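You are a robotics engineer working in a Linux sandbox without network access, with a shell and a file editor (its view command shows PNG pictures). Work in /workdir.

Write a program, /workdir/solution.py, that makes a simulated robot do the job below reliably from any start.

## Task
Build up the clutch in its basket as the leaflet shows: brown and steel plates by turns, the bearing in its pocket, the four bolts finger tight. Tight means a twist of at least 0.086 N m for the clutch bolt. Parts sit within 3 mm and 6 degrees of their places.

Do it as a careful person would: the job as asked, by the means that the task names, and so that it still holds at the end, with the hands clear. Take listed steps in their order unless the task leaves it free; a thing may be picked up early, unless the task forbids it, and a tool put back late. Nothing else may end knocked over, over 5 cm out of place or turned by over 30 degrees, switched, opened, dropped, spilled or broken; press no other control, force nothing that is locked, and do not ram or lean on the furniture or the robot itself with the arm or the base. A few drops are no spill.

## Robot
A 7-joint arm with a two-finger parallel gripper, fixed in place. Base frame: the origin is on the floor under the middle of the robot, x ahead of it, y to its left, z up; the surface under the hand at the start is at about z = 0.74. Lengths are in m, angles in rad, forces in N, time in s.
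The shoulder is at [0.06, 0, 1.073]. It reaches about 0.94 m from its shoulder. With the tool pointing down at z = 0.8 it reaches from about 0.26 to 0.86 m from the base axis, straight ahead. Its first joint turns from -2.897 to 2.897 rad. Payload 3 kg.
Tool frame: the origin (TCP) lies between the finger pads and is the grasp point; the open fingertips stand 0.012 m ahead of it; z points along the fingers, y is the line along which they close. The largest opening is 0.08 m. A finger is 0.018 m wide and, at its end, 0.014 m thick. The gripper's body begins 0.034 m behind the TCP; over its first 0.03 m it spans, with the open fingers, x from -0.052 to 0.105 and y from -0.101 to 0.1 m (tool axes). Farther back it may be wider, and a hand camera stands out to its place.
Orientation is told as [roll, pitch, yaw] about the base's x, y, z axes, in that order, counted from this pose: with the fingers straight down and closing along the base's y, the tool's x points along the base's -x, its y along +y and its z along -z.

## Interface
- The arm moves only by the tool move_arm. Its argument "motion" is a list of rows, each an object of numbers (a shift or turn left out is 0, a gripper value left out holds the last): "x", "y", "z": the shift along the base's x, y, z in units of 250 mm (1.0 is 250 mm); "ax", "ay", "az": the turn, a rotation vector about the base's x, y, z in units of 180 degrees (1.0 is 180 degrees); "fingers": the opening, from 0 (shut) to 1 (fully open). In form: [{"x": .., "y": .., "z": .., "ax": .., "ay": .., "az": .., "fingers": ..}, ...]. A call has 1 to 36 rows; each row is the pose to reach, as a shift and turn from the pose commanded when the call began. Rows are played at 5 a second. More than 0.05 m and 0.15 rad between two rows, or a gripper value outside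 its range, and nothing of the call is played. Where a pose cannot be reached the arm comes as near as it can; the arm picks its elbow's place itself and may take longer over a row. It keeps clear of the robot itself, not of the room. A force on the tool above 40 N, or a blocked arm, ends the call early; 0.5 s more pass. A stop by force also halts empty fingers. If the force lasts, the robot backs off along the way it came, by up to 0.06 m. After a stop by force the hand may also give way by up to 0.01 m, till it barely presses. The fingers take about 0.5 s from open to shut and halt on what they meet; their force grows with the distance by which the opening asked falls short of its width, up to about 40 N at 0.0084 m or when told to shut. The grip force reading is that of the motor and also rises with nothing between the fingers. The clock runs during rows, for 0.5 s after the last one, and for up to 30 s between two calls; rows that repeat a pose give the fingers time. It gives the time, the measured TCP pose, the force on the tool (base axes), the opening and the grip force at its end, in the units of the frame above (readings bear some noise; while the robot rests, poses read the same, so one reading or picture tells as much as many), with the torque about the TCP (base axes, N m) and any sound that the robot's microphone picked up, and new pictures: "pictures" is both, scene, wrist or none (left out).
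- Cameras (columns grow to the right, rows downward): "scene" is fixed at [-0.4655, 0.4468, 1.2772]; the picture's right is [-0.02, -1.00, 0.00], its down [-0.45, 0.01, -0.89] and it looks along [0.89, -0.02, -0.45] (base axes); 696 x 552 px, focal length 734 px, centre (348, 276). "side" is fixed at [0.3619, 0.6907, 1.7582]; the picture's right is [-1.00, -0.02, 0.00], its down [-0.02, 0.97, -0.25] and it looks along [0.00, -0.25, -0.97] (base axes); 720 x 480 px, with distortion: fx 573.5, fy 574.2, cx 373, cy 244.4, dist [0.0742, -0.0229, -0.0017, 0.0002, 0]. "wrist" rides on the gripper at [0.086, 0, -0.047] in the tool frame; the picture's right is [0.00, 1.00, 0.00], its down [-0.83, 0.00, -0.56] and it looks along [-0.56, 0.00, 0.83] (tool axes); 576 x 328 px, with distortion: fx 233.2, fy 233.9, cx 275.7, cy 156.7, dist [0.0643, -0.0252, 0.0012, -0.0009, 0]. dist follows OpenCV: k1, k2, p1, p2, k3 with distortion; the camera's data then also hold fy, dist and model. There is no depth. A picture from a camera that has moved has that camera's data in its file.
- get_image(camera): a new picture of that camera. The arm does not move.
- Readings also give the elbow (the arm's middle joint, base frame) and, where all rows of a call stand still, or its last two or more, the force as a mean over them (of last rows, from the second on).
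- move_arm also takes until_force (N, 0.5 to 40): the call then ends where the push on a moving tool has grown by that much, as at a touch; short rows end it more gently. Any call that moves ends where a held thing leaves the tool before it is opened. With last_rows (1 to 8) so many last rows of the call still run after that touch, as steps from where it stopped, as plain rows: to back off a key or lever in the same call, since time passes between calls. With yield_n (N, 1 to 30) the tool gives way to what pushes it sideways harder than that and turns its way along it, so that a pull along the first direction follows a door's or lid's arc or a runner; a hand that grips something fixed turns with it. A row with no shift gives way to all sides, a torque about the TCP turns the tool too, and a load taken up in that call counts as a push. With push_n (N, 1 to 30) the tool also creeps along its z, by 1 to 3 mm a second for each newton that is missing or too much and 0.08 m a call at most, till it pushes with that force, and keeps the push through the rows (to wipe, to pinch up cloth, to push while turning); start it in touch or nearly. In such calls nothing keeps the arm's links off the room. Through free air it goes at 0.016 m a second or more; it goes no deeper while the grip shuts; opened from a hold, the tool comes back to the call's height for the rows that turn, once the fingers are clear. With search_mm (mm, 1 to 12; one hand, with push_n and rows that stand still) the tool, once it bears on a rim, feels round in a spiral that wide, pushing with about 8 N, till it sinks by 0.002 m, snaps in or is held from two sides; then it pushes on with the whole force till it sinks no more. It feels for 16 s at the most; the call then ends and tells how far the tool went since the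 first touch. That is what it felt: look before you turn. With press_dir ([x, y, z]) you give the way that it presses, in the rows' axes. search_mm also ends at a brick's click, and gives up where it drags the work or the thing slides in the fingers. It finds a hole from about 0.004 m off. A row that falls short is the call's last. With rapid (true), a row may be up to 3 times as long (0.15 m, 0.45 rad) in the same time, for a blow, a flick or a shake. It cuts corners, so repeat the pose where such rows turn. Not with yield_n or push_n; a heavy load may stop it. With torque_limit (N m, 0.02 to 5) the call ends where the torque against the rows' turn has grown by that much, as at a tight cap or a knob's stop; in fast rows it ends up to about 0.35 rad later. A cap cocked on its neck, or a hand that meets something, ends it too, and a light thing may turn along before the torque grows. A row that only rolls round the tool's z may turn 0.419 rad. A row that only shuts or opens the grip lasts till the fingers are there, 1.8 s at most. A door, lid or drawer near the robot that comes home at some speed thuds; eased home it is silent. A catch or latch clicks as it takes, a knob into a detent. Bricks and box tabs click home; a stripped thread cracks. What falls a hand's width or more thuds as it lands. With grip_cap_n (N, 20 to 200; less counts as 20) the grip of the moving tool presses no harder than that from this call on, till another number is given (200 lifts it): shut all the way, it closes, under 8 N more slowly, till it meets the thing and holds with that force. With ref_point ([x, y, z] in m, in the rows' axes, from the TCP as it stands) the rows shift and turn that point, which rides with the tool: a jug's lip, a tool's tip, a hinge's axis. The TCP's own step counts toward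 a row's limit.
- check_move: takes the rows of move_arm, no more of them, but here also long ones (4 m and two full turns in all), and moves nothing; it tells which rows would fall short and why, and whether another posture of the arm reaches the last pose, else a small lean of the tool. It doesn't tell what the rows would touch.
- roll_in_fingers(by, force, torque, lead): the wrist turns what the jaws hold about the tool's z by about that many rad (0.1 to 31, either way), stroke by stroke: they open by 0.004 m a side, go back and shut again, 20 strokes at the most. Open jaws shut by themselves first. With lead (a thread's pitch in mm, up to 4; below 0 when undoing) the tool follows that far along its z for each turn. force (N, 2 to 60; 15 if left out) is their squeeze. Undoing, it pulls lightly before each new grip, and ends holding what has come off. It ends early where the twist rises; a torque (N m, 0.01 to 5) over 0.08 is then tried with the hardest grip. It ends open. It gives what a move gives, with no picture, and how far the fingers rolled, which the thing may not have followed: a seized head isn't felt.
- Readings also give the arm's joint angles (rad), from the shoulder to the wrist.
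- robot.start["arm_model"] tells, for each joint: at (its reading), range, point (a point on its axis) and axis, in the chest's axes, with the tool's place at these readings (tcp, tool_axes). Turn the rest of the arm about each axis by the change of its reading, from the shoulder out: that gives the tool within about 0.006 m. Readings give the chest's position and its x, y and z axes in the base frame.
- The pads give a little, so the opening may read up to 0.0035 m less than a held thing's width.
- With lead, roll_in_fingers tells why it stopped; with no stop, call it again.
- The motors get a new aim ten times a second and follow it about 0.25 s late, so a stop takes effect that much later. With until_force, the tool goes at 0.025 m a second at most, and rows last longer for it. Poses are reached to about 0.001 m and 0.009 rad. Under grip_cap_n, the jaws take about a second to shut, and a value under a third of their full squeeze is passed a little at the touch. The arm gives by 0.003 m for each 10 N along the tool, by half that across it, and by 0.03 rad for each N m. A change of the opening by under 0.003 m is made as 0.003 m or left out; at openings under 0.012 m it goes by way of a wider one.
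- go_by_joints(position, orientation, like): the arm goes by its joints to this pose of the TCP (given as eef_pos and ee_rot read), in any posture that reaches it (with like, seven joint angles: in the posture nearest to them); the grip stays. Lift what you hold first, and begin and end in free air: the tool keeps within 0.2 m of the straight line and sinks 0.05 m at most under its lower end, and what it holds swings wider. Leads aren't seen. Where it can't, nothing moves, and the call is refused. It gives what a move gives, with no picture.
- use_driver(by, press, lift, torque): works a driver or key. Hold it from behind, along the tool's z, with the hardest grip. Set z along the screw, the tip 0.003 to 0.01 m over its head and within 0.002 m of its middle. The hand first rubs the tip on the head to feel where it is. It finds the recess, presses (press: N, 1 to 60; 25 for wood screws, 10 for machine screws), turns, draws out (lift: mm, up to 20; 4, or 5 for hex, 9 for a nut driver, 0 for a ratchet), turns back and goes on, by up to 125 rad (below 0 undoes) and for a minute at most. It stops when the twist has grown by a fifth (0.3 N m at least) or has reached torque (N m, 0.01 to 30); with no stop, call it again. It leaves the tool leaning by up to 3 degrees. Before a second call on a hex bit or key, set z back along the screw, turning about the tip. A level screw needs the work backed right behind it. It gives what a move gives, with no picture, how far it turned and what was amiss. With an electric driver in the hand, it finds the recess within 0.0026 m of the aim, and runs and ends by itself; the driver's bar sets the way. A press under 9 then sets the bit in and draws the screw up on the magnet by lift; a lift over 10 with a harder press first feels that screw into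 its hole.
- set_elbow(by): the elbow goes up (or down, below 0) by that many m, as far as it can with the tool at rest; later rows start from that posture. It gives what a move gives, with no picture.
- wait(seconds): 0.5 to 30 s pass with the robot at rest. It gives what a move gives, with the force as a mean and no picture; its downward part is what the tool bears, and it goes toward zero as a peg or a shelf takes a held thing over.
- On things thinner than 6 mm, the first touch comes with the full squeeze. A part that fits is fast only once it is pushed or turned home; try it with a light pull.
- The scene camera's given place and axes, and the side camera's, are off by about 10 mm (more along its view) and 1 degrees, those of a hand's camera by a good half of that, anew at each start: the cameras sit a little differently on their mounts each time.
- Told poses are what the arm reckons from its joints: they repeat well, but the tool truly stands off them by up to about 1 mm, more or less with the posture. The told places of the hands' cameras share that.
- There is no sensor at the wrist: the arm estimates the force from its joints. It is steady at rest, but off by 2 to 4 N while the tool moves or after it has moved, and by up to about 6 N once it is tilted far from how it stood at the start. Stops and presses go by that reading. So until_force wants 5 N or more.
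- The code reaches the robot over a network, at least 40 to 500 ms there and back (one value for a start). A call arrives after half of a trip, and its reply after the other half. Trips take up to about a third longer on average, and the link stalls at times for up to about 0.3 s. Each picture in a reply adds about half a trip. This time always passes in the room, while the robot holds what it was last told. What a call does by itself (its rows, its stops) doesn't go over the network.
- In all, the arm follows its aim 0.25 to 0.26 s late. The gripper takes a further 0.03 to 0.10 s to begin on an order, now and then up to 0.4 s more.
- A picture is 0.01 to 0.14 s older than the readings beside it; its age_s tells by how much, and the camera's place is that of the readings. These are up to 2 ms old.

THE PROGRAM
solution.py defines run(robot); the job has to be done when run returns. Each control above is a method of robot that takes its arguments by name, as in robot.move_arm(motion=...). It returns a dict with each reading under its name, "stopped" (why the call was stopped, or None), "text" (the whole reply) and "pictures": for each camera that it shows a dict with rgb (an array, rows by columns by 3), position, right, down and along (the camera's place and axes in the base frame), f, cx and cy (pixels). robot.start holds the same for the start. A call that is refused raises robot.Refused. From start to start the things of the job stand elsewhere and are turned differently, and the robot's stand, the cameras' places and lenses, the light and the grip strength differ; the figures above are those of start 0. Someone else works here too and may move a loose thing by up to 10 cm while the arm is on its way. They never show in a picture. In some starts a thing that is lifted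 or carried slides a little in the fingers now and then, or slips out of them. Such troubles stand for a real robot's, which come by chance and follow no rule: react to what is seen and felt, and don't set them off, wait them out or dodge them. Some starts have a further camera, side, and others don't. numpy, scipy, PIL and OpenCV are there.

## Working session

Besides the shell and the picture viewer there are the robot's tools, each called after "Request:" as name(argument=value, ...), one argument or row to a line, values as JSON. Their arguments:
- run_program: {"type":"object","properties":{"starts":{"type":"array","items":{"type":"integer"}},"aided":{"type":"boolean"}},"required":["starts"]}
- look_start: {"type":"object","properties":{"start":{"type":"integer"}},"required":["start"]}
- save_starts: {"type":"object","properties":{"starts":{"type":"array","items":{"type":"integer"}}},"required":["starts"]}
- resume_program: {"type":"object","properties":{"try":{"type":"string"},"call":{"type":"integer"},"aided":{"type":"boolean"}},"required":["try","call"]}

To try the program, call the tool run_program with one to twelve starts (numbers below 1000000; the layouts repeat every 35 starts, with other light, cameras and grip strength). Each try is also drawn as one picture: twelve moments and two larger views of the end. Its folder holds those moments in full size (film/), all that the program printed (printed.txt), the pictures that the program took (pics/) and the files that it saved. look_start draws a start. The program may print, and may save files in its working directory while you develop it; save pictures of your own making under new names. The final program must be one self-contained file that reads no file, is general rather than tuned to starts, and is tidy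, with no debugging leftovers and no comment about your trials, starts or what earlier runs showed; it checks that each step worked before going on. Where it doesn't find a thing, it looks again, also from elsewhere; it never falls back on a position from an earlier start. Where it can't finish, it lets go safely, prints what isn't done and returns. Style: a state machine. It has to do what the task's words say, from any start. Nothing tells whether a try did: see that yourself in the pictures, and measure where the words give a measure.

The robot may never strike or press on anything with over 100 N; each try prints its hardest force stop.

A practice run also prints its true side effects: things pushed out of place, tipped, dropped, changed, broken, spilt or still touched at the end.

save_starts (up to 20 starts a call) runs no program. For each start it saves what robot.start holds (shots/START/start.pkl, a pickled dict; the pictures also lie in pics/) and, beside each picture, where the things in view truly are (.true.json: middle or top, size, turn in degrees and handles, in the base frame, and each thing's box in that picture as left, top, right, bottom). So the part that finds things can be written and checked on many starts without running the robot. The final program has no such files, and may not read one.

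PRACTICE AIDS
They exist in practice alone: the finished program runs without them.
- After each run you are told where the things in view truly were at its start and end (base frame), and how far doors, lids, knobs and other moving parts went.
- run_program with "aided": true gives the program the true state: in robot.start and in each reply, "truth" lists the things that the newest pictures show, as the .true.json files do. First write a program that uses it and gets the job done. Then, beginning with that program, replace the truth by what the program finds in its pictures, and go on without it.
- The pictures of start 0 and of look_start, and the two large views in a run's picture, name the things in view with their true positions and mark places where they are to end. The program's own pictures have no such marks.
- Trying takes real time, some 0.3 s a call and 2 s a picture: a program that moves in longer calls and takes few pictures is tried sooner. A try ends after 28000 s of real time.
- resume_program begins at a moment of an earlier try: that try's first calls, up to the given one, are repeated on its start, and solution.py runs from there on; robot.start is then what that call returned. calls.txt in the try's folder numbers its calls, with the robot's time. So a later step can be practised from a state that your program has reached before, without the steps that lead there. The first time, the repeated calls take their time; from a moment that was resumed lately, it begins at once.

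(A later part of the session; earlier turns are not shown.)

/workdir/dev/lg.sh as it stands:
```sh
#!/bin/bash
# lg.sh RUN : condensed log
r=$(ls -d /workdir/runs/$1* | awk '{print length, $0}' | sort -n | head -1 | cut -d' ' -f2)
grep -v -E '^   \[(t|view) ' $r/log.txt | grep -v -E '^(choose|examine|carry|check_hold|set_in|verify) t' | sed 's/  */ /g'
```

View /workdir/v/a.png

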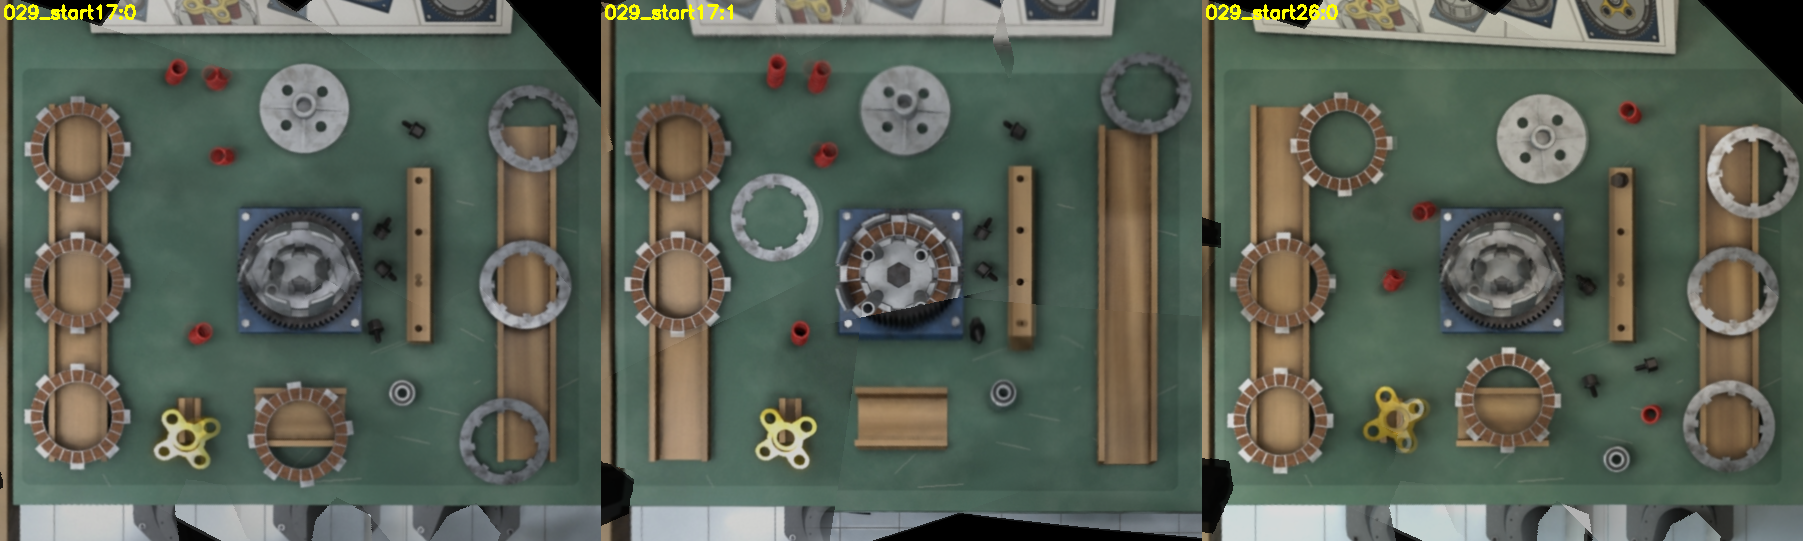

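```bash
cd /workdir/dev; ./lg.sh 029_start17 | grep -B200 'not under the hand' | grep -v 'release at\|off by\|hold same\|in hand\|part at\|face \|q 0\.[0-3].* at' | cut -c1-150 | tail -42; grep -h 'measure steel' ../runs/02[6-9]*/log.txt | awk '{gsub(/[\[\]]/," "); if ($5>0.6 && $9<4) print}' | head
```

```text
 measure steel plate q 0.81 at [-172.19 -204.27 7.33] tilt 7.4
 measure steel plate q 0.85 at [ 142.97 -232.94 10.13] tilt 10.4
 measure steel plate q 0.46 at [162.75 -3.79 5.5 ] tilt 0.1
 measure steel plate q 0.88 at [-172.6 -204.17 7.91] tilt 7.6
plan t 120
 rack 0.56 at [-113.22 -225.46 0. ] yaw -0
 grasp cost 4.57 own 1.02 final False twist 18 lean 2 r 380 yaw 7 room 26 obstruction 0.00 tips 5.0
pick t 120
 hover q 0.88 n 144 moved [-0.06 0.08 0.24 0.59 -2.15 -1.21]
put_down t 140
 measure steel plate q 0.85 at [-164. -1.44 12.25] tilt 0.3
plan t 161
 rack 0.27 at [-148.09 -0.4 0. ] yaw 90
 grasp cost 4.47 own 1.37 final False twist -12 lean 20 r 405 yaw 7 room 26 obstruction 0.00 tips 8.2
pick t 161
 hover q 0.84 n 131 moved [-0.01 0.09 -0.08 2.7 -2.27 -0.75]
put_down t 178
 measure steel plate q 0.80 at [ 53.56 126.11 2.75] tilt 0.2
plan t 200
 measure steel plate q 0.86 at [ -14.55 -224.3 12.26] tilt 0.1
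plan t 213
 rack 0.28 at [ -88.8 -226.33 0. ] yaw -0
 grasp cost 0.69 own 0.00 final True twist 102 lean 0 r 539 yaw 92 room 26 obstruction 0.00 tips 6.7
pick t 213
 hover q 0.88 n 144 moved [ 0.03 0.1 -0.4 -0.68 -2.49 -0.87]
 truly steel plate off [-0.18 0.54 -0.7 ] tilt 0 thought 0
 seated q 0.56 n 124 off [ 0.42 0.36 -0.14 -0.57 -0.96 -1.11]
 measure brown plate q 0.81 at [-145.5 222. 13.17] tilt 0.2
plan t 269
 rack 0.53 at [-117.93 221.97 0. ] yaw -0
 grasp cost 0.51 own 0.00 final True twist 48 lean 0 r 536 yaw 90 room 31 obstruction 0.00 tips 7.6
pick t 269
 hover q 0.76 n 145 moved [ 0.14 -0.37 -0.15 0.42 -1.83 1.24]
 truly brown plate off [-0.27 -0.3 -0.13] tilt 0 thought 0
 seated q 0.81 n 97 off [-0.23 0.02 -0.47 0.98 1.26 1.29]
 measure steel plate q 0.87 at [ 142.72 -233.2 10.63] tilt 10.4
plan t 316
 rack 0.67 at [ 68.48 -226.75 0. ] yaw -0
 grasp cost 3.87 own 0.67 final True twist 54 lean 10 r 697 yaw 46 room 26 obstruction 0.07 tips 1.6
pick t 316
 hover q 0.09 n 153 moved [ 0.2 0.11 0. -0.93 -0.17 1.74]
Setback: the steel plate is not under the hand
   measure steel plate q 0.80 at   53.56 126.11   2.75  tilt 0.2
   measure steel plate q 0.89 at   53.7  126.05   2.2   tilt 0.2
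   measure steel plate q 0.87 at   53.73 125.79   2.27  tilt 0.2
```

```bash
cd /workdir/dev; cat > dl.sh <<'E'
#!/bin/bash
# dl.sh RUN : drop log
awk '/^DROP/{on=1} /\[view/{gsub(/[^0-9]/,""); v=$0; next} on&&/^DROP|TRUTH (search|examine)|stray|Setback|grasp cost|^put_down|measure .* q 0\.[5-9]|hover|seated/{ if ($0~/TRUTH search|grasp cost/) print $0" #"v; else print}' /workdir/runs/$1/log.txt | grep -v 'for a test\|does not sit\|seated' | sed 's/  */ /g; s/ plate//; s/TRUTH \(search_basket\|examine\) \(lifter\|release bearing\|pressure\|clutch [a-z]*\)/T/; s/obstruction/ob/; s/grasp cost/G/; s/ own [^ ]*//; s/\([0-9]\)\.[0-9][0-9]\([] ]\)/\1\2/g; s/ moved.*//; s/q 0/q /' | cut -c1-120
E
sed -i 's/s\/\\(\[0-9\]\\)\\.\[0-9\]\[0-9\]\\(\[\] \]\\)\/\\1\\2\/g; //' dl.sh; sed -i 's/; s\/q 0\/q \///' dl.sh; chmod +x dl.sh; ./dl.sh 029_start16 | head -48
```

```text
DROP lifter at 63 mm
 stray lifter q 0.35 n 429 cloud [ 22.5 -105. 12.5] at [ 25.01 -103.84 9.51] tilt 117.8
 T [-166. 86. 9.] tilt 13 #101
 measure lifter q 0.87 at [-164.8 84.66 12.72] tilt 12.7
 measure lifter q 0.85 at [-165.04 84.65 12.17] tilt 12.9
 T [-166. 86. 9.] tilt 13
 G 4.45 final True twist 36 lean 8 r 558 yaw 54 room 78 ob 3.58 tips 1.6 #115
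 hover q 0.88 n 156
DROP lifter at 69 mm
 stray lifter q 0.87 n 655 cloud [-90. 25. 15.] at [-91.41 28.54 10.56] tilt 10.6
 T [-93. 30. 8.] tilt 11 #124
 G 4.74 final False twist -10 lean 9 r 617 yaw 1 room 54 ob 0.27 tips 7.7 #124
 hover q 0.84 n 156
put_down t 806
 measure lifter q 0.87 at [-63.41 124.67 5.95] tilt 0.0
 T [-64. 126. 3.] tilt 0
 G 0.44 final True twist 57 lean 10 r 667 yaw 76 room 54 ob 0.00 tips 0.9 #127
 hover q 0.88 n 156
DROP lifter at 40 mm
 stray lifter q 0.31 n 473 cloud [-90. 102.5 25. ] at [-91.23 102.05 21.47] tilt 135.5
 T [-102. 128. 8.] tilt 168 #136
 measure lifter q 0.84 at [-101.37 127.52 4.97] tilt 168.4
 measure lifter q 0.91 at [-101.43 127.37 5.21] tilt 168.8
 T [-102. 128. 8.] tilt 168
 G 10.72 final False twist -106 lean 26 r 626 yaw -87 room 28 ob 3.03 tips 5.5 #150
 hover q 0.81 n 140
put_down t 963
Setback: the lifter is not where it was
 stray lifter q 0.14 n 432 cloud [ 45. -107.5 10. ] at [ 46.03 -116.22 8.32] tilt 75.1
Setback: no lifter is in sight
 stray lifter q 0.24 n 600 cloud [ 60. -105. 10.] at [ 60.87 -108.7 7.4 ] tilt 43.0
Setback: no lifter is in sight
 stray lifter q 0.26 n 602 cloud [ 60. -105. 10.] at [ 60.34 -108.62 7.77] tilt 42.8
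Setback: no lifter is in sight
 stray lifter q 0.22 n 607 cloud [ 60. -105. 10.] at [ 61.66 -109.37 7.1 ] tilt 44.4
Setback: no lifter is in sight
 stray lifter q 0.26 n 624 cloud [ 57.5 -105. 10. ] at [ 58.1 -108.75 8.2 ] tilt 42.4
Setback: no lifter is in sight
 stray lifter q 0.37 n 577 cloud [ 62.5 -105. 10. ] at [ 60.28 -109.17 13.3 ] tilt 80.0
Setback: no lifter is in sight
 stray lifter q 0.37 n 575 cloud [ 60. -105. 10.] at [ 58.47 -109.14 12.97] tilt 80.0
Setback: no lifter is in sight
 stray lifter q 0.38 n 578 cloud [ 60. -105. 10.] at [ 57.52 -109.19 13.14] tilt 80.1
Setback: no lifter is in sight
 stray lifter q 0.27 n 570 cloud [ 62.5 -105. 10. ] at [ 62.93 -104.36 4.03] tilt 137.5
Setback: no lifter is in sight
 stray lifter q 0.26 n 604 cloud [ 57.5 -105. 10. ] at [ 58.99 -108.51 8.02] tilt 42.2
Setback: no lifter is in sight
```

```bash
cd /workdir/dev; ls; wc -l src/*; cat build.py; cat dropcfg.py drop.py
```

```text
S.py
_all.py
ba0.py
build.py
col0.py
common.py
ctx.sh
dimfit.py
dims1.py
dims2.py
dims3.py
dl.sh
done.py
drop.py
dropcfg.py
e1.py
e2.py
e3.py
ed.py
keep_028.py
last.sh
lg.sh
lib0.py
log.py
resume.py
sheet.py
src
src_028
st.py
t1.py
t10.py
t11.py
t12.py
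t13.py
t14.py
t15.py
t16.py
t2.py
t3.py
t4.py
t5.py
t6.py
t7.py
t8.py
t9.py
top.py
u1.py
u2.py
u3.py
u4.py
u5.py
x1.py
x10.py
x2.py
x3.py
x4.py
x5.py
x6.py
x7.py
x8.py
x9.py
  115 src/a_geometry.py
   99 src/b_shapes.py
   82 src/c_parts.py
  281 src/d_vision.py
  100 src/e_kinds.py
  177 src/f_arm.py
  220 src/g_bench.py
  196 src/h_find.py
  245 src/i_grasp.py
  377 src/j_job.py
 1892 total
import glob,sys
def source(extra=()):
    return ''.join(open(f).read() for f in sorted(glob.glob('/workdir/dev/src/*.py')))+''.join('\n\n'+open(f).read() for f in extra)
if __name__=='__main__':
    open('/workdir/solution.py','w').write(source(sys.argv[1:]))
DROPS={'lifter plate':4,'bearing':5}; SEED=1; NEAR,FAR=0.006,0.075; STOP_AT=14
import random
_follow = Pilot.follow
RNG = None
def _tell(job, tag):
    truth = LOG[-1]['truth']
    if not truth: return
    truth = truth if isinstance(truth, list) else sum((list(v) for v in truth.values()), [])
    key = job.kind.name.split()[0].replace('brown', 'friction')
    for x in truth:
        p = job.bench.basket.inverse()(np.array(x['centre'])) * 1e3
        if key in x['name'] and (job.kind in (LIFTER, BEARING, PRESSURE) or length(p[:2]) < 120):
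            print('   TRUTH', tag, x['name'], p.round(), 'tilt', x.get('tilt', 0))
def follow(self, path, opening):
    global RNG
    job = JOB
    RNG = RNG or random.Random(int(job.bench.basket.p[0] * 1e6) + SEED)
    if len(self.load) and job.seat is not None and DROPS.get(job.kind.name, 0) > 0 and self.arm.asked == job.kind.shut:
        far = [apart((p @ job.grasp.hold).p, job.bench.basket.p) for p in path]
        rows = [k for k, d in enumerate(far) if NEAR < d < FAR and k < 30]
        if rows:
            DROPS[job.kind.name] -= 1
            k = RNG.choice(rows); arm = self.arm
            poses = (path + path[-1:] * 3)[:k + 3]
            w = arm.opening + (-0.012 if job.kind.ring else 0.012)
            motion = [dict(r, fingers=(w if n > k else job.kind.shut) / OPEN) for n, r in enumerate(rows_through(arm.aim, poses))]
            arm.call('move_arm', motion=motion)
            arm.play([arm.aim] * 5, job.kind.shut)
            print('DROP %s at %.0f mm' % (job.kind.name, far[k] * 1e3))
            job.setbacks = 0; job.avoid = []
            raise Setback('dropped for a test')
    return _follow(self, path, opening)
Pilot.follow = follow
for _name in ('verify', 'search_basket', 'examine'):
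    def _wrapped(self, _f=getattr(Job, _name), _n=_name):
        kind = self.kind
        try: return _f(self)
        finally:
            if self.setbacks and kind is self.kind: _tell(self, _n)
    _wrapped.__name__ = _name
    setattr(Job, _name, _wrapped)
_choose = Job.choose
def choose(self):
    if len(SEATS) - len(self.todo) >= STOP_AT: return self.finish
    return _choose(self)
Job.choose = choose
```

```bash
cd /workdir/dev; cat src/j_job.py
```

```text
# ----------------------------------------------------------------- the job

BENCH_HEIGHT = 0.74
HOVER = 92 * MM            # a part waits with its foot this high over the basket
SCREWING_TIPS = 86 * MM    # fingertips that turn a bolt just clear the bearing
BOLT_FREE = 19 * MM        # an opening that turns freely around a bolt's head
PITCH, THREAD = 1 * MM, 6 * MM
STROKE = np.pi
PRISED = 1 * MM            # by this much a head that stands fast opens the jaws, past its flats
MAX_SETBACKS = 12          # for one part


class Job:
    """The state machine.  Each state is a method that returns the next state, or None."""

    def __init__(self, robot):
        self.arm = Arm(robot)
        self.bench = self.pilot = None
        self.todo, self.loose = list(SEATS), []    # seats to fill, bolts to tighten
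        self.sightings = {}                        # of parts on the bench, by kind
        self.rests = []                            # where plates lay within easy reach
        self.part = self.views = self.grasp = self.seat = self.release = None
        self.proud = 0.0                           # how far a bolt has yet to go in
        self.astray = False                        # whether a part may have fallen on the basket
        self.setbacks, self.avoid = 0, []

    def run(self):
        state = self.find_basket
        while state is not None:
            print(f"{state.__name__} t {self.arm.reply['t']:.0f}")  #DEV
            try:
                state = state()
            except (Setback, self.arm.robot.Refused) as setback:
                print(f"Setback: {setback}")
                self.setbacks += 1
                state = self.recover if self.setbacks <= MAX_SETBACKS else self.give_up

    @property
    def kind(self):
        return self.todo[0].kind if self.todo else BOLT

    @property
    def seats(self):
        """Where the next part may go."""
        if self.kind is SPRING:
            return sorted((s for s in self.todo if s.kind is SPRING), key=lambda s: -s.place[1])
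        return [self.todo[0], BORE] if self.kind is BOLT else self.todo[:1]

    @property
    def holding(self):
        return len(self.pilot.load) > 0 and abs(self.arm.opening - self.kind.shut) > 2 * MM

    @property
    def held(self):
        return self.arm.pose @ self.grasp.hold

    def height_of(self, pose):
        return pose.p[2] - self.bench.height

    # ---- finding

    def find_basket(self):
        for guess in spot_basket(self.arm, BENCH_HEIGHT):
            basket = measure_basket(self.arm, guess)
            if basket is not None:
                self.bench = Bench(basket)
                self.pilot = Pilot(self.arm, self.bench)
                return self.survey
        return self.give_up

    def survey(self):
        self.pilot.survey(closely=self.setbacks > 1)
        self.sightings = {}
        return self.choose

    def choose(self):
        """Takes the nearest part of the kind that is next."""
        self.pilot.straighten()
        if not self.todo:
            return self.tighten
        if self.kind not in self.sightings:
            count = sum(seat.kind is self.kind for seat in self.todo)
            self.sightings[self.kind] = sight(self.bench, self.kind, count)
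        if not self.sightings[self.kind]:
            self.astray = True
            raise Setback(f"no {self.kind.name} is in sight")
        self.part, self.seat = self.sightings[self.kind].pop(0), None
        return self.examine

    def examine(self):
        """Measures the part from close by."""
        self.views = [self.pilot.look(self.part.p, 0.15, steep=True)]
        self.views.append(self.pilot.look(self.part.p, others=self.views))
        fit = measure(self.bench, self.views, self.kind, self.part.p)
        if fit is None:
            raise Setback(f"the {self.kind.name} is not where it was")
        self.part = fit.pose
        return self.plan

    def search_basket(self):
        """Looks from all sides whether the part has fallen on or against the basket."""
        self.astray, self.views = False, []
        for _ in range(5):
            self.views.append(self.pilot.look(self.bench.basket(Z * 0.04), 0.18, self.views))
        fit = find_stray(self.bench, self.views, self.kind)
        if fit is None:
            return self.survey
        self.part, self.seat = fit.pose, None
        for seat in self.seats:
            offset = self.bench.basket.inverse()(self.part.p) - seat.place
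            if self.kind is BOLT and length(offset) < 9 * MM and self.part.tilt < 25 * DEG:
                self.seat = seat
                return self.centre_bolt if seat is BORE else self.verify
        return self.plan

    def plan(self):
        kind, poses = self.kind, [self.part]
        if len(self.avoid) > 2 * MAX_SETBACKS:
            return self.give_up
        if kind is BEARING and self.part.tilt > 60 * DEG:      # either face may come on top
            poses.append(self.part @ kind.turned_over)
        for self.part in poses:
            self.grasp = plan_grasp(self.bench, self.views, kind, self.part, self.seats, self.avoid)
            if self.grasp is not None:
                return self.pick
        if self.sightings.get(kind):
            return self.choose
        raise Setback(f"the {kind.name} cannot be reached")

    # ---- handling

    def pick(self):
        arm, kind, grasp = self.arm, self.kind, self.grasp
        tool = self.part @ grasp.hold.inverse()
        self.avoid.append(tool)
        fingers = tool(finger_points(grasp.room))
        lift = next((lift for lift in np.arange(12, 100) * MM
                     if self.bench.clearance(fingers + Z * lift).min() > 4.5 * MM), 0.1)
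        self.pilot.approach(tool, lift, grasp.room)
        fit = fit_shape([self.pilot.snap()], kind.shape, self.part, spread(0.7, 0.3, 0.3, 0.7),
                        (4, 2.5, 1.5), self.bench.built, kind.body_colour)
        print(f"   hover q {fit.quality:.2f} n {fit.count} moved {fit.pose.step_from(self.part) * 1e3}")  #DEV
        if fit.quality < 0.25 * kind.quality:
            raise Setback(f"the {kind.name} is not under the hand")
        if fit.quality > 0.6 * kind.quality:
            self.part = fit.pose
        arm.settle_at((self.part @ grasp.hold.inverse()).shifted(Z * lift))
        if self.pilot.lower(lift) > 4.5 * MM:
            raise Setback(f"the fingers do not get at the {kind.name}")
        self.close_on(self.part)
        if not grasp.final:
            return self.put_down
        if kind.ring and apart(self.part.p, self.bench.basket.p) > 0.12:
            self.rests.append(self.part.shifted(-self.part.axis * kind.foot))
        return self.carry

    def close_on(self, part):
        """Grips a part, which the fingers centre between them, and lifts it."""
        arm, kind, grasp = self.arm, self.kind, self.grasp
        hold = arm.pose.inverse() @ part
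        arm.set_fingers(kind.shut)
        if abs(arm.opening - kind.shut) < 2 * MM:
            raise Setback(f"the fingers missed the {kind.name}")
        if grasp.final and abs(arm.opening - grasp.width) > 4 * MM:
            raise Setback(f"the fingers did not get a proper hold of the {kind.name}")
        self.note_hold(Pose([hold.p[0], grasp.hold.p[1], hold.p[2]], hold.R))
        self.astray = True
        outward = (part.p - self.bench.basket.p) * [1, 1, 0]
        if kind.radius < 20 * MM and length(outward) < 0.045 and self.height_of(part) < POST_TOP:
            arm.move(arm.aim.shifted(unit(outward) * 8 * MM + Z * 3 * MM))     # from under the lifter
        self.pilot.rise(0.025)
        self.require_hold()

    def note_hold(self, hold):
        self.grasp.hold = hold
        self.pilot.load = hold(np.r_[self.kind.shape.points[::5], [-Z * self.kind.foot]])

    def require_hold(self):
        if not self.holding:
            raise Setback(f"the {self.kind.name} has slipped out of the fingers")

    def let_go(self):
        arm, kind = self.arm, self.kind
        if arm.asked == kind.shut:
            arm.set_fingers(kind.room - 2 * MM if kind.ring else max(arm.opening + 7 * MM, 0.02))
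        self.pilot.load = NO_POINTS
        self.pilot.withdraw()

    def put_down(self):
        """Moves the part to where it can be taken anew, in the way that it has to go in."""
        place = plan_put_down(self.bench, self.kind, self.part, self.grasp.hold, self.rests)
        if place is None:
            raise Setback(f"there is no place to put the {self.kind.name} down")
        self.seat = None
        self.pilot.approach(place @ self.grasp.hold.inverse(), 0.03)
        self.require_hold()
        self.rests = [rest for rest in self.rests if apart(rest.p, place.p) > 2 * self.kind.radius]
        self.pilot.lower(0.028 if self.kind.ring else 0.03)
        self.let_go()
        self.part = place
        return self.examine

    def setting_in(self):
        """The hand that lets the part go in its seat, and how far above that it waits first."""
        drop = np.round(HOVER + self.kind.foot - self.height_of(self.release), 3)
        return self.release @ self.grasp.hold.inverse(), drop

    def carry(self, seats=None):
        opening = self.arm.opening + (0 if self.kind.ring else 7 * MM)
        for margin in (MM, 0):
            _, self.seat, self.release = plan_release(self.bench, seats or self.seats,
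                                                      self.grasp.hold, opening, margin)
            if self.seat is not None:
                break
        if self.seat is None:
            raise Setback(f"the {self.kind.name} cannot be set in as it is held")
        print(f"   release at {self.bench.basket.inverse()(self.release.p) * 1e3}, twist {twist_of(self.release @ self.grasp.hold.inverse()) / DEG:.0f} lean {angle_between((self.release @ self.grasp.hold.inverse()).axis, -Z) / DEG:.0f} w {self.arm.opening * 1e3:.1f}")  #DEV
        self.pilot.approach(*self.setting_in())
        return self.check_hold

    def carry_to_bore(self):
        return self.carry([BORE])

    def check_hold(self):
        """Measures how the part sits in the fingers, in case it has slid."""
        self.require_hold()
        kind, before = self.kind, self.grasp.hold
        if kind is BOLT:          # too dark against the fingers: its way in has to tell
            return self.set_in
        fit = measure_hold(self.arm.view(in_hand=True), kind, before)
        slide = length(fit.pose(-Z * kind.foot) - before(-Z * kind.foot))
        print(f"   in hand q {fit.quality:.2f} n {fit.count} moved {fit.pose.step_from(before) * 1e3} slide {slide * 1e3:.1f}")  #DEV
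        if fit.quality < 0.6 * kind.quality:
            raise Setback(f"the {kind.name} sits askew in the fingers")
        if kind.radius > 20 * MM or slide > 1.3 * MM:
            self.note_hold(fit.pose)
            if slide > 3 * MM or angle_between(before.axis, fit.pose.axis) > 5 * DEG:
                self.setbacks += 1
                print(f"The {kind.name} has slid in the fingers.")
                return self.carry if self.setbacks <= MAX_SETBACKS else self.give_up
        return self.set_in

    def set_in(self):
        """Lowers the part till the basket guides it, feeling for the way if it catches."""
        arm = self.arm
        hand, drop = self.setting_in()
        arm.settle_at(hand.shifted(Z * drop))
        print(f"   off by {arm.pose.step_from(hand.shifted(Z * drop)) * 1e3}")  #DEV
        self.pilot.lower(drop)
        print(f"   part at {self.bench.basket.inverse()(self.held.p) * 1e3}")  #DEV
        if self.holding and self.height_of(self.held) > self.seat.guided:
            arm.feel_for_hole()
            print(f"   searched, part at {self.bench.basket.inverse()(self.held.p) * 1e3}")  #DEV
        if self.holding and self.height_of(self.held) > self.seat.guided:
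            raise Setback(f"the {self.kind.name} does not go in")
        self.let_go()
        if self.seat is BORE:
            return self.centre_bolt
        self.proud = THREAD
        return self.run_down if self.kind is BOLT else self.verify

    def verify(self):
        """Looks whether the part sits in its place, from another side if it does not seem so."""
        kind, seated, views = self.kind, self.bench.basket @ flat_pose(self.seat.place), []
        for _ in range(3):
            views.append(self.pilot.look(seated.p, 0.13, others=views))
            self.proud = height_over_seat(self.bench, views, self.seat)
            if self.proud is not None and abs(self.proud) < (1.6 if kind.ring else 2.5) * MM:
                if kind is BOLT:
                    self.loose.append(self.seat)
                self.todo.remove(self.seat)
                self.bench.built += self.bench.placed(self.seat.filled)
                self.setbacks, self.avoid, self.astray = 0, [], False
                return self.choose
        if kind is BOLT and self.proud is not None and self.setbacks < MAX_SETBACKS:
            self.setbacks += 2
            return self.run_down
        self.seat = None
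        raise Setback(f"the {kind.name} does not sit in its place")

    # ---- bolts

    def reach_bolt(self, place, tips, twist, opening):
        """Brings the open fingers down around a bolt's head, with their tips to a height."""
        point = self.bench.basket([*place[:2], tips + FINGERTIP])
        hand = Pose(point, hand_turn(bearing_of(point) + twist))
        self.pilot.approach(hand, 0.014, opening)
        self.arm.settle_at(hand.shifted(Z * 0.014))
        if self.pilot.lower(0.014) > 2.5 * MM:
            raise Setback("the fingers do not get around the bolt")
        self.arm.settle_at(hand)

    def centre_bolt(self):
        """Centres the bolt that stands in the bearing by two crossed grips, and lifts it."""
        arm = self.arm
        self.reach_bolt(BORE.place, BEARING_TOP + BOLT.tips, -45 * DEG, BOLT.room)
        arm.set_fingers(0)
        centre = [*arm.pose.p[:2], self.bench.height + BEARING_TOP]
        arm.roll(-90 * DEG, BOLT.room)
        self.part = flat_pose(centre, arm.pose.yaw)
        self.grasp = Grasp(Pose(), BOLT.room, BOLT.width, 0, True)
        self.close_on(self.part)
        return self.carry

    def run_down(self):
        """Screws the bolt in, stroke by stroke, to just short of its seat."""
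        arm = self.arm
        self.reach_bolt(self.seat.place, SCREWING_TIPS, np.mean(TWIST_RANGE) + STROKE / 2, BOLT_FREE)
        for _ in range(round(self.proud / PITCH * 2 * np.pi / STROKE) - 1):
            stopped = arm.roll(STROKE, 0)
            print(f"   stroke w {arm.opening * 1e3:.1f} F {arm.force} off {self.bench.basket.inverse()(arm.pose.p) * 1e3} q {arm.reply['joint angles']}")  #DEV
            if stopped or arm.opening < BOLT.width / 2 or arm.roll(-STROKE, BOLT_FREE):
                break
        self.let_go()
        return self.verify

    def tighten(self):
        """Turns the next bolt on till it stands fast and its head prises the hardest grip open."""
        if not self.loose:
            return self.finish
        arm, step = self.arm, 10 * DEG
        tips = SCREWING_TIPS - 0.5 * MM * min(self.setbacks, 2)
        self.reach_bolt(self.loose[0].place, tips, np.mean(TWIST_RANGE) + STROKE / 2, BOLT_FREE)
        for _ in range(4):
            arm.set_fingers(0)
            least = arm.opening
            for _ in range(round(STROKE / step)):
                if arm.move(arm.aim.spun(step)) or arm.opening < BOLT.width / 2:
                    raise Setback("the fingers lost the bolt's head")
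                print(f"   tighten w {arm.opening * 1e3:.1f} torque {arm.reply['ft_torque'][2]}")  #DEV
                least = min(least, arm.opening)
                if arm.opening > least + PRISED:
                    self.let_go()
                    self.loose.pop(0)
                    self.setbacks = 0
                    return self.tighten
            arm.roll(-STROKE, BOLT_FREE)
        raise Setback("the bolt does not get tight")

    # ---- ends

    def recover(self):
        """Frees the hand after a setback, and goes on from what it then finds."""
        if self.pilot is None:
            return self.find_basket
        self.arm.call("wait", seconds=1)
        if self.holding:
            self.pilot.withdraw()
            upright_bolt = self.kind is BOLT and self.part.tilt < 45 * DEG
            return self.carry_to_bore if upright_bolt and self.seat is not BORE else self.put_down
        self.let_go()
        self.pilot.straighten()
        if not self.todo:
            return self.tighten
        if self.seat not in (None, BORE):
            return self.verify
        return self.search_basket if self.astray else self.survey

    def finish(self):
        with contextlib.suppress(Setback):
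            self.pilot.rise(0.1)
        print("The clutch is built up and its bolts are tight.")

    def give_up(self):
        if self.pilot is not None:
            with contextlib.suppress(Setback, self.arm.robot.Refused):
                if self.holding:
                    self.pilot.lower(self.height_of(self.held))
                self.let_go()
        missing = [f"{seat.kind.name} not fitted" for seat in self.todo]
        print("Not done:", "; ".join(missing + ["bolt not tightened"] * len(self.loose)))


def run(robot):
    Job(robot).run()
```

```bash
cd /workdir/dev; cat src/a_geometry.py src/b_shapes.py src/c_parts.py src/e_kinds.py
```

```text
"""Builds up the clutch in its basket, in the order of the leaflet.

The hand camera finds the parts by their colours and measures them by fitting
outline models to the edges in its pictures.  A state machine takes each part
through the same states: find, pick, check the hold, fit, verify.
"""
import contextlib
import itertools
from dataclasses import dataclass, field

import cv2
import numpy as np
from scipy import ndimage
from scipy.optimize import least_squares
from scipy.spatial.transform import Rotation

MM = 0.001
DEG = np.pi / 180
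X, Y, Z = np.eye(3)


# ---------------------------------------------------------------- geometry

def turn(vector):
    return Rotation.from_rotvec(vector).as_matrix()


def turn_vector(matrix):
    return Rotation.from_matrix(matrix).as_rotvec()


def length(vector):
    return np.linalg.norm(vector, axis=-1)


def unit(vector):
    return vector / np.maximum(length(vector), 1e-12)[..., None]


def wrap(angle, period=2 * np.pi):
    return (angle + period / 2) % period - period / 2


def heading(vector):
    return np.arctan2(vector[1], vector[0])


def level(angle):
    """Level unit vector(s) with the given heading."""
    return np.stack([np.cos(angle), np.sin(angle), np.zeros_like(angle)], axis=-1)


def angle_between(a, b):
    return np.arctan2(length(np.cross(a, b)), np.dot(a, b))


def swing(a, b):
    """The shortest rotation that takes direction a to direction b."""
    return turn(unit(np.cross(a, b)) * angle_between(a, b))


def apart(a, b):
    """Distance as seen from above."""
    return length((np.asarray(a) - b)[..., :2])


class Pose:
    """A rigid placement.  pose @ pose chains them, pose(points) places points."""

    def __init__(self, p=(0, 0, 0), R=np.eye(3)):
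        self.p = np.array(p, float)
        self.R = np.array(R, float)

    def __matmul__(self, other):
        return Pose(self(other.p), self.R @ other.R)

    def __call__(self, points):
        return np.asarray(points) @ self.R.T + self.p

    def inverse(self):
        return Pose(-self.R.T @ self.p, self.R.T)

    def shifted(self, shift):
        return Pose(self.p + shift, self.R)

    def nudged(self, step):
        return Pose(self.p + step[:3], turn(step[3:]) @ self.R)

    def spun(self, angle):
        """Turned about its own z axis."""
        return Pose(self.p, self.R @ turn(Z * angle))

    def step_from(self, other):
        return np.r_[self.p - other.p, turn_vector(self.R @ other.R.T)]

    @property
    def axis(self):
        return self.R[:, 2]

    @property
    def yaw(self):
        return heading(self.R[:, 0])

    @property
    def tilt(self):
        return angle_between(self.axis, Z)


def flat_pose(p, yaw=0.0):
    return Pose(p, turn(Z * yaw))


def hand_turn(yaw, lean=0.0):
    """Tool axes: fingers down, the camera facing `yaw`; lean > 0 raises the camera."""
    return turn(Z * yaw) @ np.diag([-1.0, 1.0, -1.0]) @ turn(Y * lean)


class Solid:
    """A convex body, as the planes that bound it."""

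    def __init__(self, normals, offsets):
        self.normals, self.offsets = np.asarray(normals, float), np.asarray(offsets, float)

    def placed(self, pose):
        normals = self.normals @ pose.R.T
        return Solid(normals, self.offsets + normals @ pose.p)

    def distance(self, points):
        """A lower bound of the points' distance; negative inside."""
        return (points @ self.normals.T - self.offsets).max(axis=-1)

    def hides(self, points, eye):
        height = points @ self.normals.T - self.offsets + 0.3 * MM
        rate = (eye - points) @ self.normals.T
        crossing = -height / np.where(np.abs(rate) < 1e-12, 1e-12, rate)
        enter = np.where(rate < 0, crossing, 0).max(axis=1)
        leave = np.where(rate >= 0, crossing, 1).min(axis=1)
        return np.maximum(enter, 0) < leave


def prism(radius, bottom, top, centre=(0, 0, 0), sides=16):
    normals = level(np.arange(sides) * 2 * np.pi / sides)
    return Solid(np.vstack([normals, Z, -Z]), np.r_[radius + normals @ centre, top, -bottom])


def block(low, high):
    return Solid(np.vstack([np.eye(3), -np.eye(3)]), np.r_[high, -np.array(low)])


def arc(radius, centre=(0, 0, 0), start=0.0, end=2 * np.pi, count=24):
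    """Points and outward normals of an arc; it runs clockwise round a hole."""
    radial = level(start + (end - start) * (np.arange(count) + 0.5) / count)
    return np.stack([centre + radius * radial, np.sign(end - start) * radial], axis=1)


def hole(radius, centre=(0, 0, 0), count=16):
    return arc(radius, centre, 2 * np.pi, 0.0, count)


def line(a, b, count=4):
    """Points and outward normals of a straight edge that has the body on its left."""
    a, b = np.r_[a, 0], np.r_[b, 0]
    points = a + np.outer((np.arange(count) + 1) / (count + 1), b - a)
    return np.stack([points, np.tile(unit(np.cross(b - a, Z)), (count, 1))], axis=1)


def mirrored(*curves):
    curve = np.concatenate(curves)
    return np.concatenate([curve, curve * [1, -1, 1]])


def repeated(times, *curves):
    curve = np.concatenate(curves)
    return np.concatenate([curve @ turn(Z * 2 * np.pi * k / times).T for k in range(times)])


class Shape:
    """The edges of a thing in its own axes.

    rims are (curve, height, facing): edges between a side and a face that looks
    up (1) or down (-1).  barrels are (centre, radius, bottom, top): cylinders,
    whose outline depends on where they are seen from.  solids hide edges.
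    Without creases, only the silhouette counts; without barrels, only faces do.
    """

    def __init__(self, rims, barrels=(), solids=(), creases=True):
        self.points = np.concatenate([curve[:, 0] + Z * z for curve, z, _ in rims])
        self.sides = np.concatenate([curve[:, 1] for curve, _, _ in rims])
        self.faces = np.concatenate([np.tile(Z * up, (len(curve), 1)) for curve, _, up in rims])
        self.barrels, self.solids, self.creases = barrels, solids, creases

    def outline(self, eye):
        """Edge points seen from `eye`, their tangents, and their way out of the body."""
        side_seen = np.sum((eye - self.points) * self.sides, axis=1) > 0
        face_seen = np.sum((eye - self.points) * self.faces, axis=1) > 0
        seen = side_seen | face_seen if self.creases else side_seen ^ face_seen
        seen = seen if self.barrels else face_seen
        points, tangents = [self.points[seen]], [np.cross(Z, self.sides[seen])]
        outward = [((self.sides + self.faces) * (side_seen ^ face_seen)[:, None])[seen]]
        for centre, radius, bottom, top in self.barrels:
            if apart(eye, centre) > radius:
                spread = np.arccos(radius / apart(eye, centre))
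                for radial in level(heading(eye - centre) + np.array([-spread, spread])):
                    heights = np.linspace(bottom, top, 10)[1:-1]
                    points.append(centre + radius * radial + np.outer(heights, Z))
                    tangents.append(np.tile(Z, (len(heights), 1)))
                    outward.append(np.tile(radial, (len(heights), 1)))
        points, tangents, outward = map(np.concatenate, (points, tangents, outward))
        seen = np.ones(len(points), bool)
        for solid in self.solids:
            seen &= ~solid.hides(points, eye)
            if not self.creases:
                seen &= ~solid.hides(points, 2 * points - eye)
        return points[seen], tangents[seen], outward[seen]


# ------------------------------------------------------- the clutch's parts

POSTS = 25 * MM * level((45 + 90 * np.arange(4)) * DEG)
POST_RADIUS, POST_TOP = 5 * MM, 78.4 * MM
WALL_TOP, BEARING_TOP = 50 * MM, 85 * MM
BASE_HALF = 61.7 * MM
BOLT_TIP, BOLT_FLANGE, BOLT_TOP = -12.3 * MM, 1.5 * MM, 10.5 * MM   # from under the flange
ORIGIN = np.zeros(3)


def basket_shape():
    sides = repeated(4, mirrored(line((BASE_HALF, 20 * MM), (BASE_HALF, BASE_HALF), 10)))
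    heads = repeated(4, arc(3.8 * MM, (54 * MM, 54 * MM, 0), count=8))
    walls = repeated(8, arc(51.1 * MM, start=12.5 * DEG, end=32.5 * DEG, count=7))
    tops = repeated(4, arc(POST_RADIUS, POSTS[0], count=14), hole(3.03 * MM, POSTS[0], 12))
    wall = block((0.0445, -0.0115, 0.02), (0.0495, 0.0115, 0.0495))
    solids = [prism(0.058, 0.008, 0.018), prism(0.0495, 0.018, 0.021), prism(0.031, 0.02, 0.04)]
    solids += [prism(4.5 * MM, 0.04, POST_TOP, post, 8) for post in POSTS]
    solids += [wall.placed(flat_pose(ORIGIN, (22.5 + 45 * k) * DEG)) for k in range(8)]
    rims = [(sides, 7.5 * MM, 1), (heads, 11.2 * MM, 1), (walls, WALL_TOP, 1),
            (walls, 19 * MM, -1), (tops, POST_TOP, 1)]
    return Shape(rims, [(post, POST_RADIUS, 0.052, POST_TOP) for post in POSTS], solids)


def brown_plate_shape():
    return Shape([(repeated(
        8, arc(45.8 * MM, start=11 * DEG, end=34 * DEG, count=6),
        arc(33.4 * MM, start=45 * DEG, end=0, count=7),
        line((51.4 * MM, -6.9 * MM), (51.4 * MM, 6.9 * MM)),
        mirrored(line((46 * MM, -6.9 * MM), (51 * MM, -6.9 * MM), 3))), 0, 1)])


def steel_plate_shape():
    return Shape([(repeated(
        8, arc(45 * MM, end=45 * DEG, count=9),
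        arc(33.7 * MM, start=35.5 * DEG, end=9.5 * DEG, count=5),
        line((30.2 * MM, 3.65 * MM), (30.2 * MM, -3.65 * MM), 3),
        mirrored(line((30.3 * MM, -3.65 * MM), (32.8 * MM, -3.65 * MM), 3))), 0, 1)])


def pressure_plate_shape():
    face = np.r_[arc(45.2 * MM, count=60), repeated(4, hole(5.5 * MM, POSTS[0]))]
    boss = np.r_[arc(12 * MM), hole(7 * MM)]
    return Shape([(face, 0, 1), (boss, 13.1 * MM, 1)], solids=[prism(11.3 * MM, 0, 13 * MM)])


def lifter_shape():
    end = 24.9 * MM * X
    arm = np.r_[arc(9.6 * MM, end, -90 * DEG, 90 * DEG, 10), hole(5.4 * MM, end, 12),
                mirrored(line((16 * MM, -9.6 * MM), (25 * MM, -9.6 * MM), 3))]
    face = repeated(4, arm @ turn(Z * 45 * DEG).T, arc(17.6 * MM, start=-0.2, end=0.2, count=3))
    return Shape([(np.r_[face, hole(13.2 * MM)], 0, 1), (hole(8.7 * MM), -4.2 * MM, 1),
                  (np.r_[face, hole(8.7 * MM)], -6 * MM, -1)])


def bearing_shape():
    face = np.r_[arc(12.8 * MM), hole(10.7 * MM, count=24), arc(7.5 * MM, count=16), hole(4.7 * MM)]
    return Shape([(face, 0, 1), (face, -10 * MM, -1)])


def spring_shape():
    outer, inner = arc(8.2 * MM), hole(6.2 * MM)
    rims = [(np.r_[outer, inner], 11 * MM * up, up) for up in (1, -1)]
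    return Shape(rims, [(ORIGIN, 8.27 * MM, -12 * MM, 12 * MM)], [prism(7.8 * MM, -0.011, 0.011)])


def bolt_shape():
    head, flange, shank = 6.6 * MM, 7.5 * MM, 2.9 * MM
    rims = [(arc(head), BOLT_TOP, 1), (arc(flange), BOLT_FLANGE - 0.5 * MM, 1),
            (arc(flange), 0, -1), (arc(2.3 * MM, count=12), BOLT_TIP, -1)]
    barrels = [(ORIGIN, head, BOLT_FLANGE, BOLT_TOP), (ORIGIN, shank, BOLT_TIP, 0)]
    solids = [prism(radius - 0.2 * MM, low, high) for _, radius, low, high in barrels]
    return Shape(rims, barrels, solids + [prism(flange - 0.3 * MM, 0, BOLT_FLANGE)], creases=False)


BASKET = basket_shape()
BASKET_FOOT = [block((-0.062, -0.062, -1), (0.062, 0.062, 0.008)), prism(0.0595, -1, 0.0195),
               *(prism(4.5 * MM, -1, 0.0115, 3.055 * post, 6) for post in POSTS)]
BASKET_POSTS = [prism(POST_RADIUS, -1, POST_TOP, post, 8) for post in POSTS]
BASKET_BULK = [*BASKET_FOOT, prism(0.052, -1, WALL_TOP), prism(0.035, -1, 0.09)]


# ---------------------------------------------------------- kinds of parts

@dataclass(eq=False)
class Kind:
    """How a kind of part looks and how it is held.  Heights count from its shape's origin."""
    name: str
    shape: Shape
    colour: object     # of the ring that it shows from above
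    symmetry: int      # how many of its turns are alike; 0 if it is round
    quality: float     # the least with which a fit counts as this part
    inner: float       # radii of that ring
    radius: float
    foot: float        # how far down it reaches
    tips: float        # the height of the fingertips that hold it
    width: float       # the opening at which they meet it
    room: float        # the opening with which they pass it

    @property
    def ring(self):
        """Whether it is held from inside."""
        return self.room < self.width

    @property
    def shut(self):
        """The opening to ask for in order to hold it."""
        return 50 * MM if self.ring else 0

    @property
    def slender(self):
        """Whether it can lie on its side."""
        return self.radius < 10 * MM

    @property
    def turned_over(self):
        """Where a flat part is, in its own axes, once it has changed its faces' places."""
        return Pose(-Z * self.foot, turn(X * np.pi))

    @property
    def body_colour(self):
        """The colour that tells its outline from other edges, if it has such a one."""
        return self.colour if self.slender else None


def kind_of_part(*traits, **sizes):
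    return Kind(*traits, **{name: size * MM for name, size in sizes.items()})


BROWN = kind_of_part("brown plate", brown_plate_shape(), Colours.brown, 8, 0.5,
                     inner=33.4, radius=45.8, foot=3, tips=-5.5, width=41.1, room=31)
STEEL = kind_of_part("steel plate", steel_plate_shape(), Colours.grey, 8, 0.56,
                     inner=33, radius=45, foot=2, tips=-5.5, width=34.6, room=26)
PRESSURE = kind_of_part("pressure plate", pressure_plate_shape(), Colours.grey, 4, 0.56,
                        inner=0, radius=45, foot=5, tips=6, width=23, room=34)
SPRING = kind_of_part("spring", spring_shape(), Colours.red, 0, 0.4,
                      inner=0, radius=8.3, foot=12, tips=3, width=15.8, room=25)
LIFTER = kind_of_part("lifter plate", lifter_shape(), Colours.gold, 4, 0.6,
                      inner=0, radius=33, foot=6, tips=-5, width=42.9, room=54)
BEARING = kind_of_part("bearing", bearing_shape(), Colours.grey, 0, 0.55,
                       inner=0, radius=13, foot=10, tips=-4.5, width=24.7, room=34)
BOLT = kind_of_part("bolt", bolt_shape(), Colours.black, 0, 0.32,
                    inner=0, radius=7, foot=12.3, tips=6.5, width=11.5, room=22)


@dataclass(eq=False)
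class Seat:
    """Where a part goes, in the basket's axes."""
    kind: Kind
    place: np.ndarray    # of its origin
    guided: float        # from this height down it is guided and may be let go
    floor: float         # the fingers have to stay above this

    @property
    def obstacles(self):
        return [*BASKET_FOOT, prism(0.052, -1, min(self.floor, WALL_TOP)),
                prism(0.035, -1, self.floor), *BASKET_POSTS]

    @property
    def filled(self):
        """The room that its part takes up above the basket's wall, with all that is under it."""
        top = self.place[2] + self.kind.shape.points[:, 2].max()
        if self.kind is LIFTER:
            return [prism(17.6 * MM, -1, top), *(prism(9.6 * MM, -1, top, post) for post in POSTS)]
        radius = 12 * MM if self.kind is PRESSURE else self.kind.radius
        return [prism(radius, -1, top, self.place)] if top > WALL_TOP else []


def seat_for(kind, height, guided, floor, post=ORIGIN):
    return Seat(kind, post + Z * height * MM, guided * MM, floor * MM)


SEATS = [    # in the leaflet's order
    *(seat_for(STEEL if k % 2 else BROWN, 29.6 + 2.5 * k - 0.5 * (k % 2), 52, 43) for k in range(7)),
    seat_for(PRESSURE, 49.4, 77, 50),
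    *(seat_for(SPRING, 61.3, 83, 62.3, post) for post in POSTS),
    seat_for(LIFTER, 79, 81.5, 62.3),
    seat_for(BEARING, 85, 87, 78.5),
    *(seat_for(BOLT, 78.4, 87, 84.5, post) for post in POSTS[[0, 2, 1, 3]])]
BORE = seat_for(BOLT, 85, 94.5, 89)      # the bearing's bore, in which a bolt is stood upright
```

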